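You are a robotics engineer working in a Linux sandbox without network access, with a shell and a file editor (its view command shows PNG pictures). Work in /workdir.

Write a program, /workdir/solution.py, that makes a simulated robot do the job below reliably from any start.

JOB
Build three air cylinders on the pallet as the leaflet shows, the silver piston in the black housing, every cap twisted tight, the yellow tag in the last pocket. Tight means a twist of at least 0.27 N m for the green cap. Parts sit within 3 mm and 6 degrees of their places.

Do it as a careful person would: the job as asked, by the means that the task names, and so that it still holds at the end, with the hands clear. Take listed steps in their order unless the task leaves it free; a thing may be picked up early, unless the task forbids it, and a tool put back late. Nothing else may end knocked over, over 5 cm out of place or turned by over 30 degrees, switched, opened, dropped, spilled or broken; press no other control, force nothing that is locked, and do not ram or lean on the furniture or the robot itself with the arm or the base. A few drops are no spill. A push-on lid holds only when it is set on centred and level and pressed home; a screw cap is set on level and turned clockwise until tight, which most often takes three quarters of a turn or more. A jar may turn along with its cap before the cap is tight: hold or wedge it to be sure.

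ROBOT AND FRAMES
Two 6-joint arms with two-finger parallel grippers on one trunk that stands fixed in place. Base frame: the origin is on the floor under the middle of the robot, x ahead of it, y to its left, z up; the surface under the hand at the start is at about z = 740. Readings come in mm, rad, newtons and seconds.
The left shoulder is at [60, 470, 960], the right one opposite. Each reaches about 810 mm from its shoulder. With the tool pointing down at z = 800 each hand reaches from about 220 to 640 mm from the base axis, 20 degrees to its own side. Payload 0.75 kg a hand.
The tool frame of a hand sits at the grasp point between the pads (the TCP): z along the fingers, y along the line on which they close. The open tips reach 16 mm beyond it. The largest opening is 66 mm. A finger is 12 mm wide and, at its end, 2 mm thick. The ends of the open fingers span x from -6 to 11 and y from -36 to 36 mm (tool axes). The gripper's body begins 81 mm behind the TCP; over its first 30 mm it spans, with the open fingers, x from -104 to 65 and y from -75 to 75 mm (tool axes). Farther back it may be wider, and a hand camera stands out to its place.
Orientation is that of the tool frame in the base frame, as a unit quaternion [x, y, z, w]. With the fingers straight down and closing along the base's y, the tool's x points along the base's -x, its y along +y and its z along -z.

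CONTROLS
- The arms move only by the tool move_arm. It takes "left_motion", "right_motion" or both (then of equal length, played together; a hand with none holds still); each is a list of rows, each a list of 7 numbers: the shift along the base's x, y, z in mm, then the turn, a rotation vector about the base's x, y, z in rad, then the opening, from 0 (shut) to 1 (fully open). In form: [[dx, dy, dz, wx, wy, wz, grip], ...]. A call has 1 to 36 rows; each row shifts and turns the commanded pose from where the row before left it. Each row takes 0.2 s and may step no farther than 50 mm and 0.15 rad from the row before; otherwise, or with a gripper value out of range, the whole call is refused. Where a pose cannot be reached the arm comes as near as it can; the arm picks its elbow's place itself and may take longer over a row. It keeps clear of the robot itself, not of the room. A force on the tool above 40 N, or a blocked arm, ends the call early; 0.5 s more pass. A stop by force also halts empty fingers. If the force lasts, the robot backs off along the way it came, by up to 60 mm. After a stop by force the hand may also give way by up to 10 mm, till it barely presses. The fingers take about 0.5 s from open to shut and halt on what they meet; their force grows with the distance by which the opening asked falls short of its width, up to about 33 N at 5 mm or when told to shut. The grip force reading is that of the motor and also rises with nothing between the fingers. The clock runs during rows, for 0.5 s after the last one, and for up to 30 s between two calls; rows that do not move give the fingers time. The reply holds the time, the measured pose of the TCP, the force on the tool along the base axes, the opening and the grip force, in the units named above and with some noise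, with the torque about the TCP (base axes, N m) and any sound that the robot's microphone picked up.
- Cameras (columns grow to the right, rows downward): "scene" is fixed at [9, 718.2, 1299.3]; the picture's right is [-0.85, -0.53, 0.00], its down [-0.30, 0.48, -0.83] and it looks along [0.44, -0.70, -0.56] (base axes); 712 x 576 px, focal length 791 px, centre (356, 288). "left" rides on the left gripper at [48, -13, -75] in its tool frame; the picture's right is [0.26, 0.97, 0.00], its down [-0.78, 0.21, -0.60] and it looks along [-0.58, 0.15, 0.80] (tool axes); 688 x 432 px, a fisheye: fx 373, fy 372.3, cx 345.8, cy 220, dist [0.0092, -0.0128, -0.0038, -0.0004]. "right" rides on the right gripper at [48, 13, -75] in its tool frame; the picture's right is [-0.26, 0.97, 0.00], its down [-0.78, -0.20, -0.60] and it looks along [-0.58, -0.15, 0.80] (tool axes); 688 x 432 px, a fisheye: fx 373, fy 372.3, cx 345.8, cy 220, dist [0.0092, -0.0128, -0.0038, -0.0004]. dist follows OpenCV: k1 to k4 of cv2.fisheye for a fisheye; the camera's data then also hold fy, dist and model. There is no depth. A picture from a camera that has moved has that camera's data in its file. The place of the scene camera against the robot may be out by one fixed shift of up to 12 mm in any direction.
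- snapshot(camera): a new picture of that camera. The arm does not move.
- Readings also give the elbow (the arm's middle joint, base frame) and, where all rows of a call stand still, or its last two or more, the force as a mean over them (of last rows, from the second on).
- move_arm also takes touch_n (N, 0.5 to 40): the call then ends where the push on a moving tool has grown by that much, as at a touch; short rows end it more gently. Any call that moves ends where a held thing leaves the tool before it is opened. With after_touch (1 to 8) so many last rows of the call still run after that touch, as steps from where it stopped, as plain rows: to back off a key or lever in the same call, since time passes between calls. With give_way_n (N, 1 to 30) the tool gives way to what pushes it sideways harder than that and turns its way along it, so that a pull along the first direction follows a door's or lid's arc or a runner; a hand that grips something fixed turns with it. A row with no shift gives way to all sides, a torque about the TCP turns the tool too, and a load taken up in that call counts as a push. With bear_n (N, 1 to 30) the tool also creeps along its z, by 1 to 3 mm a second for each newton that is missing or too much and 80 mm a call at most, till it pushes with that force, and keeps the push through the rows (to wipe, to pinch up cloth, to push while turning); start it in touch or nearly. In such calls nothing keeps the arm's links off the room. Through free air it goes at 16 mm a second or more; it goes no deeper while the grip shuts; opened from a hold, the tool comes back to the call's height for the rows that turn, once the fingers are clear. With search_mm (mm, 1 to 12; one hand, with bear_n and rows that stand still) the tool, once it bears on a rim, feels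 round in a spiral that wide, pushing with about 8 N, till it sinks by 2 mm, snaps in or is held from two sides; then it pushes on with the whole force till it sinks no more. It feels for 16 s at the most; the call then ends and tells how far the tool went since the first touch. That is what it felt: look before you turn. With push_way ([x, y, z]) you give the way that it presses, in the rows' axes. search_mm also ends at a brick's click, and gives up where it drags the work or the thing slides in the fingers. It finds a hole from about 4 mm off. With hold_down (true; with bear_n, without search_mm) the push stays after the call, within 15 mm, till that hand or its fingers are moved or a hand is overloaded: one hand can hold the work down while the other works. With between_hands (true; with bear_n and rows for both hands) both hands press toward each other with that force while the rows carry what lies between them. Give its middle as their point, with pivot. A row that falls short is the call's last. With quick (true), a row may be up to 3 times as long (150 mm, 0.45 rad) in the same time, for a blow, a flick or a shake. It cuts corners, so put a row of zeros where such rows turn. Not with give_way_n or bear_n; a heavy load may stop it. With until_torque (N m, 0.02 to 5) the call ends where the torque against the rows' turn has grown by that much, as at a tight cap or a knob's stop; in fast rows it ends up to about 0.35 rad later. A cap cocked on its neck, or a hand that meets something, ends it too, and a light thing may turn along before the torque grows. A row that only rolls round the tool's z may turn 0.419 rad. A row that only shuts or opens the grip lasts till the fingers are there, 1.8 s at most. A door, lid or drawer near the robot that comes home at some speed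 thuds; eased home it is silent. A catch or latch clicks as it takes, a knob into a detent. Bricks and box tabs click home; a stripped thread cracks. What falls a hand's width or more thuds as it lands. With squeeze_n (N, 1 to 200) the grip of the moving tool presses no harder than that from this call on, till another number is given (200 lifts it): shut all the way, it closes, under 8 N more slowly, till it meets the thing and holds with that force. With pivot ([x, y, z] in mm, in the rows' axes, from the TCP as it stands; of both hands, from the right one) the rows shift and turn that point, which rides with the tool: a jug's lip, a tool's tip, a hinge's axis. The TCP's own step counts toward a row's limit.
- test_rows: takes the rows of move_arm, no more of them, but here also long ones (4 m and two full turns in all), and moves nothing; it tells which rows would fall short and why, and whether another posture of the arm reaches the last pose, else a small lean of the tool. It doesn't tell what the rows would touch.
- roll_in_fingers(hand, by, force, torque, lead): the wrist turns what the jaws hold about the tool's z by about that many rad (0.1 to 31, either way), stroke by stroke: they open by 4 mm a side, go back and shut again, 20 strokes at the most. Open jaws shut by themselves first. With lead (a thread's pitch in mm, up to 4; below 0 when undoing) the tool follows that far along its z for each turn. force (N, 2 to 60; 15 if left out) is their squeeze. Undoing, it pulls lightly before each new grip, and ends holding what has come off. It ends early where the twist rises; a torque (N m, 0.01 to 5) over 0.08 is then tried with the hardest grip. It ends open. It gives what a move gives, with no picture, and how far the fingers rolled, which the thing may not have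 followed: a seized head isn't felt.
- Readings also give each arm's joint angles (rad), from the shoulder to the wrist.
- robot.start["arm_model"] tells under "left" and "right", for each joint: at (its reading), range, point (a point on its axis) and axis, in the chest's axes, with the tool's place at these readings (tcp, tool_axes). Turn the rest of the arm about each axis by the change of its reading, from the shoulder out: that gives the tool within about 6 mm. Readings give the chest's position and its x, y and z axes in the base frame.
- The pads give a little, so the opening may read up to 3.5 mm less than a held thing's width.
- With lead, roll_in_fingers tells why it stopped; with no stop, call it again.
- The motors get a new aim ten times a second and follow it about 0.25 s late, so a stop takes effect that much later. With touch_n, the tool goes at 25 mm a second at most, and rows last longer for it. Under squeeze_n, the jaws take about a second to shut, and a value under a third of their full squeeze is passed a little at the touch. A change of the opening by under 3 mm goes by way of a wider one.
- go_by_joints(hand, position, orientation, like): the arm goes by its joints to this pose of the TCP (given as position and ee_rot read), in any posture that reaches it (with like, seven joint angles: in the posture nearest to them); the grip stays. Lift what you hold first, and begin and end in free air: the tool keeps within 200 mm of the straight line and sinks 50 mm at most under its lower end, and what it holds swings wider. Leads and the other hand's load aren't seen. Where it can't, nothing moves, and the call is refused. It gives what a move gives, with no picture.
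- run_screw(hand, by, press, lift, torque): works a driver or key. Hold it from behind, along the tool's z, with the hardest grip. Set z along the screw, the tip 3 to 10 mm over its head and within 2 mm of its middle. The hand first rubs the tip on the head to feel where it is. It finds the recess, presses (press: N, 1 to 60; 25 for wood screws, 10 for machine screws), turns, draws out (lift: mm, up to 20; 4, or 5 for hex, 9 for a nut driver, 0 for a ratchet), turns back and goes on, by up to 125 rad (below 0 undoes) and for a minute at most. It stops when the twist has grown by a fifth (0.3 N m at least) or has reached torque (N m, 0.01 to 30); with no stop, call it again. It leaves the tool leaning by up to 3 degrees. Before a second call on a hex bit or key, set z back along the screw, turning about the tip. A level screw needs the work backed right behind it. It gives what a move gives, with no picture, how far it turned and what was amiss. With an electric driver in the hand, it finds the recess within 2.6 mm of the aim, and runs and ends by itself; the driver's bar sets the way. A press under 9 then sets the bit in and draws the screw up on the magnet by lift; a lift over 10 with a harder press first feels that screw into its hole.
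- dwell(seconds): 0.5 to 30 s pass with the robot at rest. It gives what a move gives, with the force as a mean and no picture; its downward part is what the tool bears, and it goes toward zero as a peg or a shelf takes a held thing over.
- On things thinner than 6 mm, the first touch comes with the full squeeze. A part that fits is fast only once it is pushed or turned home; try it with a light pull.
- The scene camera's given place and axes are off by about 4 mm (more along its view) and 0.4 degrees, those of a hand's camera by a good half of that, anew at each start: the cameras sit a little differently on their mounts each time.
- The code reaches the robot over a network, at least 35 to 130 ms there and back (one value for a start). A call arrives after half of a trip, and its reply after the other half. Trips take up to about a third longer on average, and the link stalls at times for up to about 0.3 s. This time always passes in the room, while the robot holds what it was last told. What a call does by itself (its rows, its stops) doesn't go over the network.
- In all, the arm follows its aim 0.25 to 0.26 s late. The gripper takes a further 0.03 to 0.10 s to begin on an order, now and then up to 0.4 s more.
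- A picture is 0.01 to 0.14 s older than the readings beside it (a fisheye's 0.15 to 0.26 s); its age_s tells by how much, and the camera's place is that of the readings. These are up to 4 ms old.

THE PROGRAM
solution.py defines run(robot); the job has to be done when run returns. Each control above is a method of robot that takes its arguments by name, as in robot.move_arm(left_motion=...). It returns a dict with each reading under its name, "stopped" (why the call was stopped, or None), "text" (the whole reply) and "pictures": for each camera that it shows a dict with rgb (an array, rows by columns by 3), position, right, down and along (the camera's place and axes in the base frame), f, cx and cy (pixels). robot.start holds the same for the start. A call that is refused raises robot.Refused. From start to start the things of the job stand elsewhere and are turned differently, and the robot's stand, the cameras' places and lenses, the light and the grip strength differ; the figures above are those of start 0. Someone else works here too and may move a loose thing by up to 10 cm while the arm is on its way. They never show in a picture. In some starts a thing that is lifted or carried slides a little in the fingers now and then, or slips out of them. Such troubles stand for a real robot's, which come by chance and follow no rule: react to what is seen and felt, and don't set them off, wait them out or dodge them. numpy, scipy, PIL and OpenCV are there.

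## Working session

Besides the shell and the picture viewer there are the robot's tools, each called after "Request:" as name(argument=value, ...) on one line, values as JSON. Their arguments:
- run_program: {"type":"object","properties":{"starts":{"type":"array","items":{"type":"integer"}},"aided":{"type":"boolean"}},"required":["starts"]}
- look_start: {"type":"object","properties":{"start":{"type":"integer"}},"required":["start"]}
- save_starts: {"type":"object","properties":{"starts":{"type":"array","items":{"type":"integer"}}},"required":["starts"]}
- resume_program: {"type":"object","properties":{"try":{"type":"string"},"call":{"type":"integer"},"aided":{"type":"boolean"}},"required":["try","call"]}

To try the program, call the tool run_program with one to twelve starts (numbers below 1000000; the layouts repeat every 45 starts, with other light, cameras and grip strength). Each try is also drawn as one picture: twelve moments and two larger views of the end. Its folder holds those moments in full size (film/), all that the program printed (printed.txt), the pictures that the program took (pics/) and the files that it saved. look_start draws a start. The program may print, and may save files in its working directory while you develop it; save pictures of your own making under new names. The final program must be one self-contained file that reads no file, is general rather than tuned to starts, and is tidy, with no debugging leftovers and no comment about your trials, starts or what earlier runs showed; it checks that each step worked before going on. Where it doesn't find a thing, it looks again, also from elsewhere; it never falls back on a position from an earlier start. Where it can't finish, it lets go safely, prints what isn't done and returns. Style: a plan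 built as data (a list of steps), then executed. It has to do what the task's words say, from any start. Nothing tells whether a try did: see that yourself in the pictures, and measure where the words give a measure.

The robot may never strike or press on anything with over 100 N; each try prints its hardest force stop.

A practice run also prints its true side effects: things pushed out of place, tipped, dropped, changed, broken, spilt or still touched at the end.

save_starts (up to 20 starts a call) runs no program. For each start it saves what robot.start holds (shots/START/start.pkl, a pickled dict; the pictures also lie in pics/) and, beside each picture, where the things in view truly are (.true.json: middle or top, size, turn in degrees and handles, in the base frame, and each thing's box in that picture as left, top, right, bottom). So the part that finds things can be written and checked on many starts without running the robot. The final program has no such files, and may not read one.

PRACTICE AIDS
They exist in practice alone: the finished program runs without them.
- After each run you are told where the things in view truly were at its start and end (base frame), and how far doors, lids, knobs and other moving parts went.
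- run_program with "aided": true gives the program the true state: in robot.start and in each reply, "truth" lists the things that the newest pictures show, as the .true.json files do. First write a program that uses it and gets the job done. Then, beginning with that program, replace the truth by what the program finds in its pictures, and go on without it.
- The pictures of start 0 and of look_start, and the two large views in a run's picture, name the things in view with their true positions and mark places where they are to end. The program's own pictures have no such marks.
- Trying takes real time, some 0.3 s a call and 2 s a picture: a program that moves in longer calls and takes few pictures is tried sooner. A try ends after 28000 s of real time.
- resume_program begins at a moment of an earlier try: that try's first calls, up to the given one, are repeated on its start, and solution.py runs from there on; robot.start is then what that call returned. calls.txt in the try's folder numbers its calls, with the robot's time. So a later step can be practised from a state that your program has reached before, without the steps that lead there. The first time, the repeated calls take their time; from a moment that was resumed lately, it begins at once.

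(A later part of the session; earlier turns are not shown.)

Request:
run_program(starts=[1045,1047,1090,1135], aided=true)

```text
start 1045: the program ran to its end; ended at 44 s after 31 calls; force stops 0; side effects: none; picture: runs/058_start1045/film.png
truly, at the start (base frame, mm): assembly pallet middle [430.0, 60.0, 757.0], turned -90.0 degrees; red housing middle [301.0, 56.0, 752.0], turned -77.0 degrees; black piston middle [272.0, -162.0, 750.0], turned -167.0 degrees; bronze spring middle [564.0, -79.0, 747.0], turned -7.0 degrees; black housing middle [287.0, -24.0, 752.0], turned 118.0 degrees; silver piston middle [469.0, -113.0, 764.0], turned 19.0 degrees; bronze spring middle [559.0, -146.0, 748.0], turned 47.0 degrees; silver housing middle [297.0, 124.0, 752.0], turned 37.0 degrees; black piston middle [525.0, 12.0, 750.0], turned -127.0 degrees; bronze spring middle [571.0, 105.0, 748.0], turned -84.0 degrees; yellow data tag middle [236.0, 254.0, 749.0], turned -80.0 degrees; green cap middle [340.0, 198.0, 765.0], turned -89.0 degrees; green cap middle [412.0, 199.0, 765.0], turned -89.0 degrees; green cap middle [484.0, 201.0, 765.0], turned -89.0 degrees; cap holder middle [412.0, 199.0, 752.0], turned -89.0 degrees; piston holder middle [373.0, -122.0, 750.0], turned -88.0 degrees
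truly, at the end (base frame, mm): assembly pallet middle [430.0, 60.0, 757.0], turned -90.0 degrees; red housing middle [301.0, 56.0, 752.0], turned -77.0 degrees; black piston middle [272.0, -162.0, 750.0], turned -167.0 degrees; bronze spring middle [564.0, -79.0, 747.0], turned -7.0 degrees; black housing middle [287.0, -24.0, 752.0], turned 118.0 degrees; silver piston middle [469.0, -113.0, 764.0], turned 19.0 degrees; bronze spring middle [559.0, -146.0, 748.0], turned 47.0 degrees; silver housing middle [297.0, 124.0, 752.0], turned 37.0 degrees; black piston middle [525.0, 12.0, 750.0], turned -127.0 degrees; bronze spring middle [571.0, 105.0, 748.0], turned -84.0 degrees; yellow data tag middle [236.0, 254.0, 749.0], turned -80.0 degrees; green cap middle [340.0, 198.0, 765.0], turned -89.0 degrees; green cap middle [412.0, 199.0, 765.0], turned -89.0 degrees; green cap middle [484.0, 201.0, 765.0], turned -89.0 degrees; piston holder middle [373.0, -122.0, 750.0], turned -88.0 degrees; cap holder middle [412.0, 199.0, 752.0], turned -89.0 degrees

start 1047: the program ran to its end; ended at 47 s after 31 calls; force stops 0; side effects: none; picture: runs/058_start1047/film.png
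truly, at the start (base frame, mm): assembly pallet middle [436.0, -93.0, 757.0], turned -93.0 degrees; red housing middle [324.0, -104.0, 752.0], turned -72.0 degrees; black piston middle [454.0, -300.0, 750.0], turned -50.0 degrees; bronze spring middle [536.0, -35.0, 748.0], turned -163.0 degrees; black housing middle [246.0, -161.0, 752.0], turned -84.0 degrees; silver piston middle [309.0, -176.0, 750.0], turned 2.0 degrees; bronze spring middle [550.0, -181.0, 748.0], turned -10.0 degrees; silver housing middle [259.0, -96.0, 752.0], turned -102.0 degrees; black piston middle [336.0, -41.0, 750.0], turned -165.0 degrees; bronze spring middle [536.0, -78.0, 748.0], turned 35.0 degrees; yellow data tag middle [292.0, 33.0, 749.0], turned -82.0 degrees; green cap middle [369.0, 48.0, 765.0], turned -81.0 degrees; green cap middle [440.0, 60.0, 765.0], turned -81.0 degrees; green cap middle [511.0, 71.0, 765.0], turned -81.0 degrees; cap holder middle [440.0, 60.0, 752.0], turned -81.0 degrees; piston holder middle [390.0, -245.0, 750.0], turned -90.0 degrees
truly, at the end (base frame, mm): assembly pallet middle [436.0, -93.0, 757.0], turned -93.0 degrees; red housing middle [324.0, -104.0, 752.0], turned -72.0 degrees; black piston middle [454.0, -300.0, 750.0], turned -50.0 degrees; bronze spring middle [536.0, -35.0, 748.0], turned -163.0 degrees; black housing middle [246.0, -161.0, 752.0], turned -84.0 degrees; silver piston middle [309.0, -176.0, 750.0], turned 2.0 degrees; bronze spring middle [550.0, -181.0, 748.0], turned -10.0 degrees; silver housing middle [259.0, -96.0, 752.0], turned -102.0 degrees; black piston middle [336.0, -41.0, 750.0], turned -165.0 degrees; bronze spring middle [536.0, -78.0, 748.0], turned 35.0 degrees; yellow data tag middle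 [292.0, 33.0, 749.0], turned -82.0 degrees; green cap middle [369.0, 48.0, 765.0], turned -81.0 degrees; green cap middle [440.0, 60.0, 765.0], turned -81.0 degrees; green cap middle [511.0, 71.0, 765.0], turned -81.0 degrees; piston holder middle [390.0, -245.0, 750.0], turned -90.0 degrees; cap holder middle [440.0, 60.0, 752.0], turned -81.0 degrees

start 1090: the program ran to its end; ended at 44 s after 31 calls; force stops 0; side effects: none; picture: runs/058_start1090/film.png
truly, at the start (base frame, mm): assembly pallet middle [430.0, 60.0, 757.0], turned -90.0 degrees; red housing middle [301.0, 56.0, 752.0], turned -77.0 degrees; black piston middle [272.0, -162.0, 750.0], turned -167.0 degrees; bronze spring middle [564.0, -79.0, 747.0], turned -7.0 degrees; black housing middle [287.0, -24.0, 752.0], turned 118.0 degrees; silver piston middle [469.0, -113.0, 764.0], turned 19.0 degrees; bronze spring middle [559.0, -146.0, 748.0], turned 47.0 degrees; silver housing middle [297.0, 124.0, 752.0], turned 37.0 degrees; black piston middle [525.0, 12.0, 750.0], turned -127.0 degrees; bronze spring middle [571.0, 105.0, 748.0], turned -84.0 degrees; yellow data tag middle [236.0, 254.0, 749.0], turned -80.0 degrees; green cap middle [340.0, 198.0, 765.0], turned -89.0 degrees; green cap middle [412.0, 199.0, 765.0], turned -89.0 degrees; green cap middle [484.0, 201.0, 765.0], turned -89.0 degrees; cap holder middle [412.0, 199.0, 752.0], turned -89.0 degrees; piston holder middle [373.0, -122.0, 750.0], turned -88.0 degrees
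truly, at the end (base frame, mm): assembly pallet middle [430.0, 60.0, 757.0], turned -90.0 degrees; red housing middle [301.0, 56.0, 752.0], turned -77.0 degrees; black piston middle [272.0, -162.0, 750.0], turned -167.0 degrees; bronze spring middle [564.0, -79.0, 747.0], turned -7.0 degrees; black housing middle [287.0, -24.0, 752.0], turned 118.0 degrees; silver piston middle [469.0, -113.0, 764.0], turned 19.0 degrees; bronze spring middle [559.0, -146.0, 748.0], turned 47.0 degrees; silver housing middle [297.0, 124.0, 752.0], turned 37.0 degrees; black piston middle [525.0, 12.0, 750.0], turned -127.0 degrees; bronze spring middle [571.0, 105.0, 748.0], turned -84.0 degrees; yellow data tag middle [236.0, 254.0, 749.0], turned -80.0 degrees; green cap middle [340.0, 198.0, 765.0], turned -89.0 degrees; green cap middle [412.0, 199.0, 765.0], turned -89.0 degrees; green cap middle [484.0, 201.0, 765.0], turned -89.0 degrees; cap holder middle [412.0, 199.0, 752.0], turned -89.0 degrees; piston holder middle [373.0, -122.0, 750.0], turned -88.0 degrees

start 1135: the program ran to its end; ended at 44 s after 31 calls; force stops 0; side effects: none; picture: runs/058_start1135/film.png
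truly, at the start (base frame, mm): assembly pallet middle [430.0, 60.0, 757.0], turned -90.0 degrees; red housing middle [301.0, 56.0, 752.0], turned -77.0 degrees; black piston middle [272.0, -162.0, 750.0], turned -167.0 degrees; bronze spring middle [564.0, -79.0, 747.0], turned -7.0 degrees; black housing middle [287.0, -23.0, 752.0], turned 118.0 degrees; silver piston middle [469.0, -112.0, 764.0], turned 19.0 degrees; bronze spring middle [559.0, -146.0, 748.0], turned 47.0 degrees; silver housing middle [297.0, 124.0, 752.0], turned 37.0 degrees; black piston middle [525.0, 12.0, 750.0], turned -127.0 degrees; bronze spring middle [571.0, 105.0, 748.0], turned -84.0 degrees; yellow data tag middle [236.0, 254.0, 749.0], turned -80.0 degrees; green cap middle [340.0, 198.0, 765.0], turned -89.0 degrees; green cap middle [412.0, 199.0, 765.0], turned -89.0 degrees; green cap middle [484.0, 201.0, 765.0], turned -89.0 degrees; cap holder middle [412.0, 199.0, 752.0], turned -89.0 degrees; piston holder middle [373.0, -122.0, 750.0], turned -88.0 degrees
truly, at the end (base frame, mm): assembly pallet middle [430.0, 60.0, 757.0], turned -90.0 degrees; red housing middle [301.0, 56.0, 752.0], turned -77.0 degrees; black piston middle [272.0, -162.0, 750.0], turned -167.0 degrees; bronze spring middle [564.0, -79.0, 747.0], turned -7.0 degrees; black housing middle [287.0, -23.0, 752.0], turned 118.0 degrees; silver piston middle [469.0, -112.0, 764.0], turned 19.0 degrees; bronze spring middle [559.0, -146.0, 748.0], turned 47.0 degrees; silver housing middle [297.0, 124.0, 752.0], turned 37.0 degrees; black piston middle [525.0, 12.0, 750.0], turned -127.0 degrees; bronze spring middle [571.0, 105.0, 748.0], turned -84.0 degrees; yellow data tag middle [236.0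, 254.0, 749.0], turned -80.0 degrees; green cap middle [340.0, 198.0, 765.0], turned -89.0 degrees; green cap middle [412.0, 199.0, 765.0], turned -89.0 degrees; green cap middle [484.0, 201.0, 765.0], turned -89.0 degrees; cap holder middle [412.0, 199.0, 752.0], turned -89.0 degrees; piston holder middle [373.0, -122.0, 750.0], turned -88.0 degrees
```

```bash
cd /workdir; for s in 1045 1047 1090 1135; do grep "piston\|spring" runs/058_start$s/log.txt; echo; done
```

```text
  black piston [525.44  15.   750.5 ] tilt 0 0.86 
  black piston [ 274.3  -160.13  750.5 ] tilt 0 0.75 
  silver piston [ 565.16 -144.46  743.  ] tilt 118 0.32 
  spring [571.5 108.  748.5] tilt 0 0.52 
  spring [ 561.42 -142.5   748.5 ] tilt 0 0.43 
  spring [564.97 -75.45 747.5 ] tilt 90 0.15

  black piston [338.34 -41.16 750.5 ] tilt 0 0.87 
  black piston [ 456.03 -298.53  750.5 ] tilt 0 0.87 
  silver piston [ 196.26 -312.02  743.  ] tilt 118 0.25 
  spring [537.63 -78.87 748.5 ] tilt 0 0.78 
  spring [537.58 -35.42 748.5 ] tilt 0 0.78 
  spring [ 552.  -181.5  748.5] tilt 0 0.52

  black piston [524.33  15.61 750.5 ] tilt 0 0.87 
  black piston [ 272.45 -158.2   750.5 ] tilt 0 0.72 
  spring [570.55 109.03 748.5 ] tilt 0 0.59 
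  spring [ 559.5  -141.57  748.5 ] tilt 0 0.59 
  spring [564.29 -74.4  747.5 ] tilt 90 0.23

  black piston [525.42  15.62 750.5 ] tilt 0 0.87 
  black piston [ 273.38 -158.62  750.5 ] tilt 0 0.76 
  silver piston [ 521.94 -140.62  743.  ] tilt 118 0.23 
  spring [ 560.42 -142.5   748.5 ] tilt 0 0.81 
  spring [571.04 108.   748.5 ] tilt 0 0.70 
  spring [565.79 -75.   747.5 ] tilt 90 0.39
```

```bash
cd /workdir && cp final_v4.py solution.py && ls src && wc -l src/*.py && cat src/g_survey.py && cat t55.py
```

```text
a_geometry.py
b_view.py
c_arm.py
d_pallet.py
e_parts.py
f_room.py
g_survey.py
h_bench.py
i_planner.py
j_handling.py
k_twist.py
l_job.py
   118 src/a_geometry.py
   232 src/b_view.py
   273 src/c_arm.py
   181 src/d_pallet.py
   316 src/e_parts.py
    56 src/f_room.py
    84 src/g_survey.py
   375 src/h_bench.py
   242 src/i_planner.py
   260 src/j_handling.py
   177 src/k_twist.py
   160 src/l_job.py
  2474 total


# ---------------------------------------------------------------------------- making out the bench

LEAFLET_LEAN, LEAFLET_LENGTH, LEAFLET_TOP = 26.8 * DEG, 297.0, 1010.0
PALLET_HALF, PALLET_CORNER = (79.0, 51.5), 7.0
RUNNERS_HALF, RUNNERS_TOP = (67.0, 64.0), 759.0  # the black strips along the pallet's long sides
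HOLDER_TOP, PEG_TOP = 754.0, 761.0
TRUNK = Block(np.zeros(2), 836.0, half=(181.0, 400.0))
UNDER_TABLE = Block(np.zeros(2), TABLE - 6, radius=2000.0)


def find_leaflet(views, pallet):
    """The frame of the leaflet's board, x across and y up it: the plane on which its print is alike in all views."""
    prints = []
    for view in views:
        grey = np.log(view.colour.mean(2) + 0.05)
        detail = cv2.GaussianBlur(grey, (0, 0), 3) - cv2.GaussianBlur(grey, (0, 0), 9)
        prints.append(np.tanh(detail / 0.1) * cv2.erode(np.uint8(view.free), np.ones((21, 21))))
    board = np.mgrid[-240:241:8, 20:170:8, 0:1].reshape(3, -1).T

    def frame(distance, yaw):
        return pose([pallet[0, 3] + distance, pallet[1, 3], TABLE],
                    rot_z(yaw) @ rot_y(LEAFLET_LEAN - np.pi / 2) @ rot_z(-np.pi / 2))

    def likeness(guess):
        pixels = [view.project(carry(frame(*guess), board)) for view in views]
        seen = np.array([sample(image, at) * view.shows(at) for view, image, at in zip(views, prints, pixels)])
        return np.sum(seen.sum(0) ** 2 - (seen ** 2).sum(0))

    distance, yaw = max(itertools.product(np.arange(60, 300, 8), np.arange(-20, 21, 4) * DEG), key=likeness)
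    return frame(*max(itertools.product(distance + np.arange(-6, 7, 2), yaw + np.arange(-3, 4) * DEG), key=likeness))


def colour_map(views, colours, height):
    """For each cell, the share of the views in which it has one of these colours."""
    votes, count = 0, 0
    for view in views:
        covered, shown = mapped(view, np.float32(sum(colour.covers(view.colour) for colour in colours) > 0), height)
        votes, count = votes + covered * shown, count + shown
    return votes / np.maximum(count, 1)


def disc(radius):
    return cv2.getStructuringElement(cv2.MORPH_ELLIPSE, (int(2 * radius / CELL) | 1,) * 2)


def find_holders(views):
    """The teal holders."""
    teal = cv2.morphologyEx(np.uint8(colour_map(views, [TEAL, GREENISH], HOLDER_TOP) > 0.45), cv2.MORPH_CLOSE, disc(18))
    teal = cv2.morphologyEx(teal, cv2.MORPH_OPEN, disc(12))
    holders = []
    for contour in cv2.findContours(teal, cv2.RETR_EXTERNAL, cv2.CHAIN_APPROX_NONE)[0]:
        centre, size, angle = cv2.minAreaRect(np.float32(MAP[contour[:, 0, 1], contour[:, 0, 0]]))
        if 35 < min(size) < 80 and max(size) > 90:
            holders.append(Block(np.array(centre), HOLDER_TOP, half=np.array(size) / 2, yaw=angle * DEG))
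    return holders


def find_cloth(views):
    """Blocks that cover any red thing that is larger than a housing."""
    red = cv2.morphologyEx(np.uint8(colour_map(views, [REDDISH], 770) > 0.4), cv2.MORPH_CLOSE, disc(8))
    red = cv2.morphologyEx(red, cv2.MORPH_OPEN, disc(32))
    inward = CELL * cv2.distanceTransform(red, cv2.DIST_L2, 5)[::20, ::20]
    return [Block(place, TABLE + min(80, 40 + depth), 22)
            for place, depth in zip(MAP[::20, ::20][inward > 0], inward[inward > 0])]


def likely_places(views, kind, heights, allowed, count):
    """Places on the map where edges of all directions meet the kind's colour, the likeliest first."""
    blur = (0, 0), (0.5 * kind.radius + 2) / CELL
    total, weight = 0, 0.5
    for view in views:
        colours, shown = mapped(view, view.colour, heights + kind.height / 2)
        slope = np.dstack(np.gradient(np.log(colours[..., 2 if kind is SPRING else 1] + 0.05)))
        slope = slope / (norm(slope) + 0.04)[..., None] * cv2.erode(np.uint8(shown), np.ones((3, 3)))[..., None]
        slope = slope[..., 0] + 1j * slope[..., 1]
        edges, straight = cv2.GaussianBlur(abs(slope) ** 2, *blur), slope ** 2
        knots = edges - np.hypot(cv2.GaussianBlur(straight.real, *blur), cv2.GaussianBlur(straight.imag, *blur))
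        total = total + knots * cv2.GaussianBlur(np.float32(kind.colour.covers(colours) & shown), *blur)
        weight = weight + cv2.GaussianBlur(np.float32(shown), *blur) ** 2
    cue = allowed * total / weight
    peaks = (cue == cv2.dilate(cue, disc(kind.radius))) & (cue > max(0.02, 0.12 * cue.max()))
    return MAP[peaks][np.argsort(-cue[peaks])][:count]
import sys,pickle,os
from lib import *
import lib
run=sys.argv[1]; os.makedirs('/tmp/w'+run,exist_ok=True); os.chdir('/tmp/w'+run)
dev.R=R=dev.Rec(None,(run,100000),save=False)
b=Builder(R); b.left=b.left[:3]+b.left[4:5]
out=[]
old=Planner.move_lying
def ml(self):
    for a in self.bench.arms: a.robot=None
    out.append((R.n,pickle.dumps((self.bench,self.part,self.pocket,self.inertia))))
    for a in self.bench.arms: a.robot=R
    pickle.dump(out,open(f'/workdir/v/{run}.pkl','wb'))
    return old(self)
Planner.move_lying=ml
import copyreg
KINDS={k.name:k for k in vars(lib).values() if isinstance(k,Kind)}
lib.KINDS=KINDS
from t55k import kind
copyreg.pickle(Kind,lambda k:(kind,(k.name,)))
try: b.work()
except dev.End: pass
print(run,[n for n,_ in out])
```

```bash
cd /workdir && cat src/h_bench.py && cat build.sh && cat exp58.py
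```

```text
# Where each hand takes the pictures of a survey: x, y to its own side, heading to its own side and lean in degrees.
SURVEY = {"left": [(250, 280, -15, -10), (380, 280, -5, -10), (500, 220, -45, -5),
                   (400, 100, -10, -10), (250, 110, 5, -10)],
          "right": [(250, 210, -15, -10), (380, 210, -5, -10), (500, 150, -45, -5),
                    (400, 40, -10, -10), (250, 50, 5, -10)]}
SURVEY_HEIGHT, TRAVEL_HEIGHT, LOOKOUT_HEIGHT = 940.0, 838.0, 812.0


class Bench:
    """The robot's two arms and all that is known about the things in front of it."""

    def __init__(self, robot, kinds):
        self.arms = [Arm(robot, "right"), Arm(robot, "left")]
        self.arms[0].other, self.arms[1].other = self.arms[::-1]
        self.calibration = Calibration(self.arms)
        self.wanted = list(kinds)
        self.loose, self.holders, self.cloth = [], [], []
        self.filled = {pocket: [] for pocket in POCKETS}
        self.ledges = {pocket: (0.0, 0.0) for pocket in POCKETS}  # how clearly they showed, and their yaw there
        self.leaflet = self.area = None
        self.parked, self.tight, self.misses, self.failures = set(), set(), [], []

    # ---- what is where

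    def note_fitted(self, kind, pocket):
        self.wanted.remove(kind)
        self.filled[pocket].append(kind)
        self.loose = [part for part in self.loose if part.kind in self.wanted]

    def note_lifted(self, pocket):
        """From now on, what is in the pocket counts as one loose cylinder."""
        self.filled[pocket], self.ledges[pocket] = [], (0.0, 0.0)
        self.wanted.append(CYLINDER)
        self.loose.append(Part(CYLINDER, pose(self.pocket(pocket) + CYLINDER.seat * UP), PALLET_TOP + CYLINDER.seat))

    def note_apart(self, kinds):
        """Looks for these parts in place of the loose cylinder."""
        self.wanted = [kind for kind in self.wanted if kind is not CYLINDER] + kinds
        self.loose = [part for part in self.loose if part.kind in self.wanted]
        self.look_again(kinds)

    # ---- room

    @property
    def pallet(self):
        return self.calibration.pallet

    @property
    def pallet_block(self):
        return Block(self.pallet[:3, 3], PALLET_TOP, PALLET_CORNER, PALLET_HALF, yaw_of(self.pallet))

    @property
    def screens(self):
        return [*self.holders, self.pallet_block, UNDER_TABLE]

    def pocket(self, name):
        return carry(self.pallet, [*POCKETS[name], 0])

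    def gaps(self, pocket):
        """The yaw of the gaps between the ledges of the housing in this pocket, up to a third of a turn."""
        return yaw_of(self.pallet) + self.ledges[pocket][1] + THIRD / 2

    def top_in(self, pocket):
        return PALLET_TOP + max([kind.seat + kind.height for kind in self.filled[pocket]], default=0)

    def blocks(self, but=()):
        """All that is in the way, but for these parts and for what stands in these pockets."""
        runners = replace(self.pallet_block, top=RUNNERS_TOP, radius=0.0, half=RUNNERS_HALF)
        blocks = [TRUNK, self.pallet_block, runners, *self.holders, *self.cloth]
        blocks += [Block(holder.centre, PEG_TOP, 4, np.where(holder.half > 40, holder.half - 15, 0), holder.yaw)
                   for holder in self.holders]
        blocks += [Block(self.pocket(name), self.top_in(name), RADIUS) for name in POCKETS
                   if self.filled[name] and name not in but]
        for part in self.loose:
            if part not in but:
                size = part.kind.radius if part.upright else np.hypot(part.kind.radius, part.kind.height / 2)
                blocks.append(Block(part.middle, 2 * part.middle[2] - part.level + 4 * (not part.upright), size + 1))
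        return np.array([block.row for block in blocks])

    def clearance(self, arm, tool, opening, blocks):
        """How near the hand comes to anything, less an allowance that grows toward its wrist."""
        local = hand_points(arm.side, round(opening))
        points, behind = carry(tool, local), TIP[2] - local[:, 2]
        room = np.maximum((points - self.leaflet[:3, 3]) @ self.leaflet[:3, 2], points[:, 2] - LEAFLET_TOP) - 4
        room = np.where(behind > 35, np.minimum(room, points[:, 2] - TABLE), room)
        near = blocks[distances(points[::8], blocks).min(0) < 50]
        if len(near):
            low = points[:, 2] < near[:, -1].max() + 15
            room[low] = np.minimum(room[low], distances(points[low], near).min(1))
        return np.min(room - np.minimum(0.05 * behind, 5))

    def free_spots(self, part, count=9):
        """Places on the bare table, well apart, at which this part can be set down."""
        cells = MAP[::6, ::6].reshape(-1, 2)
        room = beside(cells[:, None], *self.blocks([part]).T[:-1]).min(1)
        room = np.minimum(room, -(cells - self.leaflet[:2, 3]) @ unit(self.leaflet[:2, 1]) - 15) - part.kind.radius
        room[(cells @ self.area[:, :2].T + self.area[:, 2]).max(1) > -part.kind.radius] = 0
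        liking = np.where(room > 12, np.minimum(room, 50) - 0.04 * norm(cells - [350, 0]), -np.inf)
        spots = []
        while len(spots) < count and liking.max() > -np.inf:
            spots.append(np.r_[cells[np.argmax(liking)], TABLE])
            liking[norm(cells - spots[-1][:2]) < 55] = -np.inf
        return spots

    # ---- getting about

    def travel(self, arm, goal, rest=1, alone=True):
        """Takes the hand up, over everything and down to the goal, once the other hand is out of the way."""
        if alone:
            self.park(arm.other)
        self.parked.discard(arm)
        for height, bow in ((0, 0), (30, 30), (70, 70)):
            up, across, down = arm.route(goal, TRAVEL_HEIGHT + height, bow)
            rooms = (self.clearance(arm, arm.forward(joints), MAX_OPENING, np.array([TRUNK.row])) for joints in across)
            if self.leaflet is None or all(room > 4 for room in rooms):
                break
        path = [arm.backward(arm.read)]
        for joints in up + across + down:
            if abs(joints - path[-1]).max() > 1e-4:
                path.append(joints)
        if path[1:]:
            arm.follow(path[1:], rest)

    @property
    def working(self):
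        return min(self.arms, key=lambda arm: arm in self.parked)

    def park(self, arm):
        if arm not in self.parked:
            self.travel(arm, pose([270, 400 * arm.side, 1000], tool_axes(-15 * DEG * arm.side, 0)), rest=0, alone=False)
            self.parked.add(arm)

    # ---- looking

    def look(self, arm):
        view = arm.look()
        self.calibration.follow(view)
        view.screens = self.screens
        return view

    def see_pallet(self, view, least=30):
        """Corrects the pallet's pose and the arm's errors by what the view shows of the pallet."""
        bare = copy.copy(view)
        bare.screens = []
        for name in POCKETS:
            if self.filled[name]:
                bare.hide(self.pocket(name) + np.r_[ring(RADIUS, 0), ring(RADIUS, self.top_in(name) - PALLET_TOP)], 3)
        empty = [name for name in POCKETS if not self.filled[name]]
        fit = self.calibration.learn(bare, pallet_outline(empty), least=least)
        view.camera = bare.camera
        return fit

    def see_pocket(self, view, pocket):
        """The middle of the pocket, or that of the housing in it, at the level of the pallet's top."""
        self.calibration.loosen_pallet(0.5, 0.3 * DEG)
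        dev.keep('pocket', view, pocket=pocket, pallet=self.pallet, filled={k: [x.name for x in v] for k, v in self.filled.items()})  #DBG
        seen = self.see_pallet(view)
        kind = (self.filled[pocket] + [POCKET])[0]
        fit = locate(view, kind, pose(self.pocket(pocket) + kind.seat * UP), 4 if seen and kind is POCKET else 12,
                     0.4 if seen else 1.0, 0.003)
        middle = fit.frame[:3, 3] - kind.seat * UP
        dev.log('  pocket', seen and (seen.matched, seen.shown), fit.matched, fit.shown, middle - self.pocket(pocket), self.calibration.state[:3] * [1, 1, 57.3])  #DBG
        if fit.matched < 20 or fit.share < 0.3:
            if seen and kind is POCKET:
                return self.pocket(pocket)
            raise Setback(f"the {pocket} pocket is not to be seen")
        self.calibration.follow_pallet(self.pocket(pocket), middle)
        return middle

    def sits(self, view, kind, pocket):
        """Whether the view shows the part in its place; a cap may stand proud. Also notes the housing's ledges."""
        bare, outer = copy.copy(view), self.filled[pocket][0] if kind.drop else kind
        bare.hide(self.pocket(pocket) + np.r_[ring(RADIUS, 0), ring(RADIUS, CYLINDER_HEIGHT + PROUD)], 3)
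        self.calibration.loosen_pallet(0.5, 0.3 * DEG)
        self.see_pallet(bare)
        view.camera = bare.camera
        expected = pose(self.pocket(pocket) + outer.seat * UP)
        fit = locate(view, outer, expected, 10, 1.5, 0.06 if kind is CAP else 0.03, (0, PROUD))
        off, coloured = twist_between(expected, fit.frame), 1.0
        if kind.drop:
            shifts = np.mgrid[-2.5:2.6:0.5, -2.5:2.6:0.5, 0:1].reshape(3, -1).T
            crown = view.project(carry(fit.frame, kind.crown + UP * (kind.seat - outer.seat)))
            colours = sample(view.colour, crown + view.drift(fit.frame[:3, 3], shifts))
            coloured = kind.colour.covers(colours).mean(1).max()
        if outer.height == HOUSING_HEIGHT:
            yaw, clear = turn_of_marks(view, fit.frame, 16.3, HOUSING_HEIGHT, 11)
            self.ledges[pocket] = max(self.ledges[pocket], (clear, yaw - yaw_of(self.pallet)))
        dev.log(dev.n(), ' check', kind.name, fit.matched, fit.shown, off * [1, 1, 1, 57, 57, 57], '%.2f' % coloured, dev.theta(expected[:3, 3]) if kind in (CAP, CYLINDER) else dev.near(expected[:3, 3], 35))  #DBG
        dev.keep('check', view, kind=kind.name, outer=outer.name, expected=expected, frame=fit.frame)  #DBG
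        aside, higher, tilt = (7, PROUD + 2.5, 11 * DEG) if kind is CAP else (10 if kind.drop else 5, 2.2, 3.5 * DEG)
        return (fit.share > 0.4 and norm(off[:2]) < aside and off[2] < higher and norm(off[3:5]) < tilt
                and coloured > 0.7 and not (kind.drop and covers_tube(view, kind, fit.frame)))

    def inspect(self, arm, kind, pocket):
        """Whether the part sits in its place, as the hand sees it from where it is and then from above.

        A spring that leans toward the camera looks seated, so it takes two views to be sure of one.
        """
        needed = 1 + (kind is SPRING) - self.sits(self.look(arm), kind, pocket)
        eye = (arm.tool @ arm.mount)[:3, 3]
        others = [(hand, tool) for hand, tool in self.overheads(self.pocket(pocket) + UP * HOUSING_HEIGHT)
                  if norm((tool @ hand.mount)[:3, 3] - eye) > 35][:3]
        while 0 < needed <= len(others):
            arm, tool = others.pop(0)
            self.travel(arm, tool)
            needed -= self.sits(self.look(arm), kind, pocket)
        return needed == 0

    def overheads(self, target):
        """Hands with poses from which their cameras look steeply down on the target, the easiest first."""
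        above, options, blocks = np.r_[target[:2], max(target[2] + 35, LOOKOUT_HEIGHT)], [], self.blocks()
        for arm, swing in itertools.product(self.arms, (0, -40, 40, -80, 80)):
            tools = [pose(above - axes @ (TIP + [-5, 0, 0]), axes)
                     for axes in (tool_axes(arm.bearing(target) + swing * DEG, lean * DEG) for lean in (0, 10, 20, 30))]
            options += [(arm, tool) for tool in sorted(tools, key=arm.strain)
                        if arm.strain(tool) < 25 and self.clearance(arm, tool, 66, blocks) > 2][:1]
        return sorted(options, key=lambda row: row[0].strain(row[1]))

    def vantage(self, view, swing):
        """A pose from which the hand that took this view sees the most of the pallet."""
        arm, probe, centre = view.arm, copy.copy(view), self.pallet[:3, 3]
        points = carry(self.pallet, pallet_outline(POCKETS)[:, 0])
        heading = arm.bearing(centre) + swing

        def worth(tool):
            probe.camera = tool @ arm.mount
            if tool[0, 3] < 235 or arm.strain(tool) > 8:
                return -1
            away = probe.eye - centre
            return probe.shows(probe.project(points), 25).mean() * away[2] / norm(away) ** 1.5

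        return max((pose([*(centre - back * rot_z(heading)[:, 0])[:2], height], tool_axes(heading, lean * DEG))
                    for back in range(20, 280, 20) for height in (880, 910) for lean in (-10, 0, 10, 20)), key=worth)

    def find_pallet(self, views):
        """Finds the pallet in the views, then looks at it closely with each hand. Returns these further views."""
        score, guess = spot_pallet(views, 18)
        if score < 3:
            raise Setback("the pallet is not to be seen")
        self.calibration.set_pallet(guess, 15, 5 * DEG)
        closer = []
        for arm in self.arms[::-1]:
            for swing in (25, -25, 0, 45):
                self.travel(arm, self.vantage(next(view for view in views if view.arm is arm), swing * DEG))
                view = arm.look()
                self.calibration.follow(view)
                score, start = spot_pallet([view], 4, self.pallet)
                if score > 1.5 and self.calibration.learn(view, pallet_outline(POCKETS, label=False), start):
                    closer.append(view)
                dev.log('vantage', arm.name, score, len(closer), self.calibration.state[:3])  #DBG
                if sum(view.arm is arm for view in closer) == 2:
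                    break
            else:
                raise Setback(f"the {arm.name} hand does not make out the pallet")
        for view in views + closer:
            view.arm.place(view)
        turned = self.pallet @ pose([0, 0, 0], rot_z(np.pi))
        if print_on_label(views + closer, turned) > print_on_label(views + closer, self.pallet):
            self.calibration.state[2] += np.pi
        return closer

    def overviews(self, count):
        """Pictures of the whole table by both hands, from slightly other places for each count."""
        views, offset = [], 22 * rot_z(2.4 * count)[:2, 0] * bool(count)
        for arm in self.arms:
            arm.want_opening(MAX_OPENING)
            for x, y, heading, lean in SURVEY[arm.name]:
                self.travel(arm, pose([x + offset[0], arm.side * y + offset[1], SURVEY_HEIGHT],
                                      tool_axes(arm.side * heading * DEG, lean * DEG)))
                views.append(arm.look())
        return views

    def settle(self, views, closer=()):
        """Learns from the views what they show of the pallet, and places them all by what is then known."""
        for view in views:
            self.calibration.follow(view)
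            self.see_pallet(view, least=40)
        self.calibration.forget_passing([*views, *closer])

    def note_parts(self, views, kinds):
        """Notes anew where the parts of these kinds lie."""
        for view in views:
            view.hide(carry(self.leaflet, box_corners((-320, 320), (0, LEAFLET_LENGTH), (0, 1))), 2)
            view.hide(carry(self.pallet, pallet_outline([])[:, 0] * [1.1, 1, 1]), 4)
            view.screens = self.screens
        self.loose = [part for part in self.loose if part.kind not in kinds]
        for kind in sorted(set(kinds), key=lambda kind: (-kind.radius, -kind.least_score, kind.name)):
            parts, count = [], self.wanted.count(kind)
            for tilts in (kind.tilts, kind.fallen):
                if tilts and sum(part.believed for part in parts) < count:
                    parts += self.search(views, kind, tilts, count + 5)
            parts.sort(key=lambda part: -part.score)
            self.loose += [part for k, part in enumerate(parts)
                           if all(norm(part.middle - other.middle) > 1.7 * kind.radius for other in parts[:k])][:count]
        dev.log('loose', *[f'\n  {p.kind.name} {p.middle} tilt {tilt_of(p.frame) / DEG:.0f} {p.score:.2f}' for p in self.loose if p.kind in kinds])  #DBG

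    def note_area(self):
        """Notes the sides of the area that is sure to be table, since things stand all round it."""
        points = [carry(self.pallet, ring(100, 0))]
        points += [carry(part.frame, part.kind.rims) for part in self.loose if part.upright and part.score > 0.4]
        points += [carry(pose([*holder.centre, TABLE], rot_z(holder.yaw)),
                         box_corners(*np.outer([*holder.half, 0], [-1, 1]))) for holder in self.holders]
        self.area = ConvexHull(np.concatenate(points)[:, :2]).equations

    def survey(self, attempt):
        """Makes out the fingers, the pallet, the leaflet, the holders and the parts."""
        views = self.overviews(attempt)
        for arm in self.arms:
            arm.find_fingers([view for view in views if view.arm is arm])
        closer = self.find_pallet(views)
        self.settle(views, closer)
        views += closer
        self.leaflet = find_leaflet(views, self.pallet)
        for view in views:
            view.hide(carry(self.leaflet, box_corners((-320, 320), (0, LEAFLET_LENGTH), (0, 1))), 2)
        self.holders, self.cloth = find_holders(views), find_cloth(views)
        self.note_parts(views, self.wanted)
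        self.note_area()

    def look_again(self, kinds, missed=None):
        """Looks over the table for the parts of these kinds, after one has fallen or was not at its place."""
        self.misses.append(missed)
        views = self.overviews(len(self.misses))
        self.calibration.loosen_pallet(1, 0.5 * DEG)
        self.settle(views)
        self.note_parts(views, kinds)

    def levels_at(self, place, kind):
        """The heights on which a part near this place may rest.

        What was missed there as a cylinder may be a cap on a housing, and a piston may hang with its rod in a gap.
        """
        off_holder = min([holder.aside(place) for holder in self.holders], default=99)
        off_pallet = self.pallet_block.aside(place)
        missed = [miss for miss in self.misses if miss and norm(miss.middle[:2] - place) < RADIUS]
        housings = [miss.level + HOUSING_HEIGHT for miss in missed if miss.kind is CYLINDER and kind is CAP]
        gaps = [IN_GAP for miss in missed if miss.kind is kind and kind in PISTONS and miss.level <= TABLE]
        return ([TABLE] * int(off_holder > -10 and off_pallet > -12) + [PALLET_TOP] * int(off_pallet < 3)
                + [PEG_TOP if kind is CAP else HOLDER_TOP] * int(off_holder < 4) + housings[-1:] + gaps[:1])

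    def search(self, views, kind, tilts, count):
        """The parts of this kind that the views show at these tilts, where no other thing is known to be.

        What has been missed at a close look counts for less.
        """
        heights, allowed = np.full(MAP.shape[:2], TABLE), (MAP - self.leaflet[:2, 3]) @ self.leaflet[:2, 1] < 0
        for block in self.holders + [self.pallet_block]:
            heights[block.aside(MAP) < 0] = block.top
        taken = [Block(self.pocket(name), 0, RADIUS + 4) for name in POCKETS if self.filled[name]]
        taken += [Block(part.middle, 0, part.kind.radius + 3) for part in self.loose
                  if part.kind is not kind and part.score > 0.4]
        allowed &= TRUNK.aside(MAP) > 8
        for block in taken:
            allowed &= block.aside(MAP) > 0
        found = []
        for place in likely_places(views, kind, heights, allowed, count):
            levels = self.levels_at(place, kind)
            spot = np.r_[place, levels[0] + kind.height / 2]
            near = [view for view in sorted(views, key=lambda view: norm(spot - view.eye))
                    if view.shows(view.project(spot), 8) and norm(spot - view.eye) < 2 * (view.eye - spot)[2]][:4]
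            if near:
                part = Part(kind, None, TABLE, -np.inf)
                for level in levels:
                    postures = kind.postures(place, level, tilts, spins=1)
                    score, frame = best_frame(near, kind, postures, 4 if kind is SPRING else 11)
                    score *= UNLIKELY if level == IN_GAP else 1
                    if score > part.score:
                        part = Part(kind, frame, level, score)
                if part.believed and all(block.aside(part.middle) > 0 for block in taken):
                    part.score *= 0.6 ** sum(miss.kind is kind and norm(miss.middle - part.middle) < 12
                                             for miss in self.misses if miss)
                    found.append(part)
        return found
#!/bin/bash
# usage: build.sh [extra.py] -> development solution.py = src + extra ; build.sh final -> clean solution.py
cd /workdir
(echo "import sys; sys.path.insert(0,'/workdir'); import dev"; cat src/*.py) > lib.py
if [ "$1" = final ]; then cat src/*.py | grep -v '#DBG' > solution.py; else cat lib.py $1 > solution.py; fi

_init = Builder.__init__
def _short(self, robot):
    _init(self, robot); self.left = []
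Builder.__init__ = _short
Builder.withdraw = Builder.recover
```

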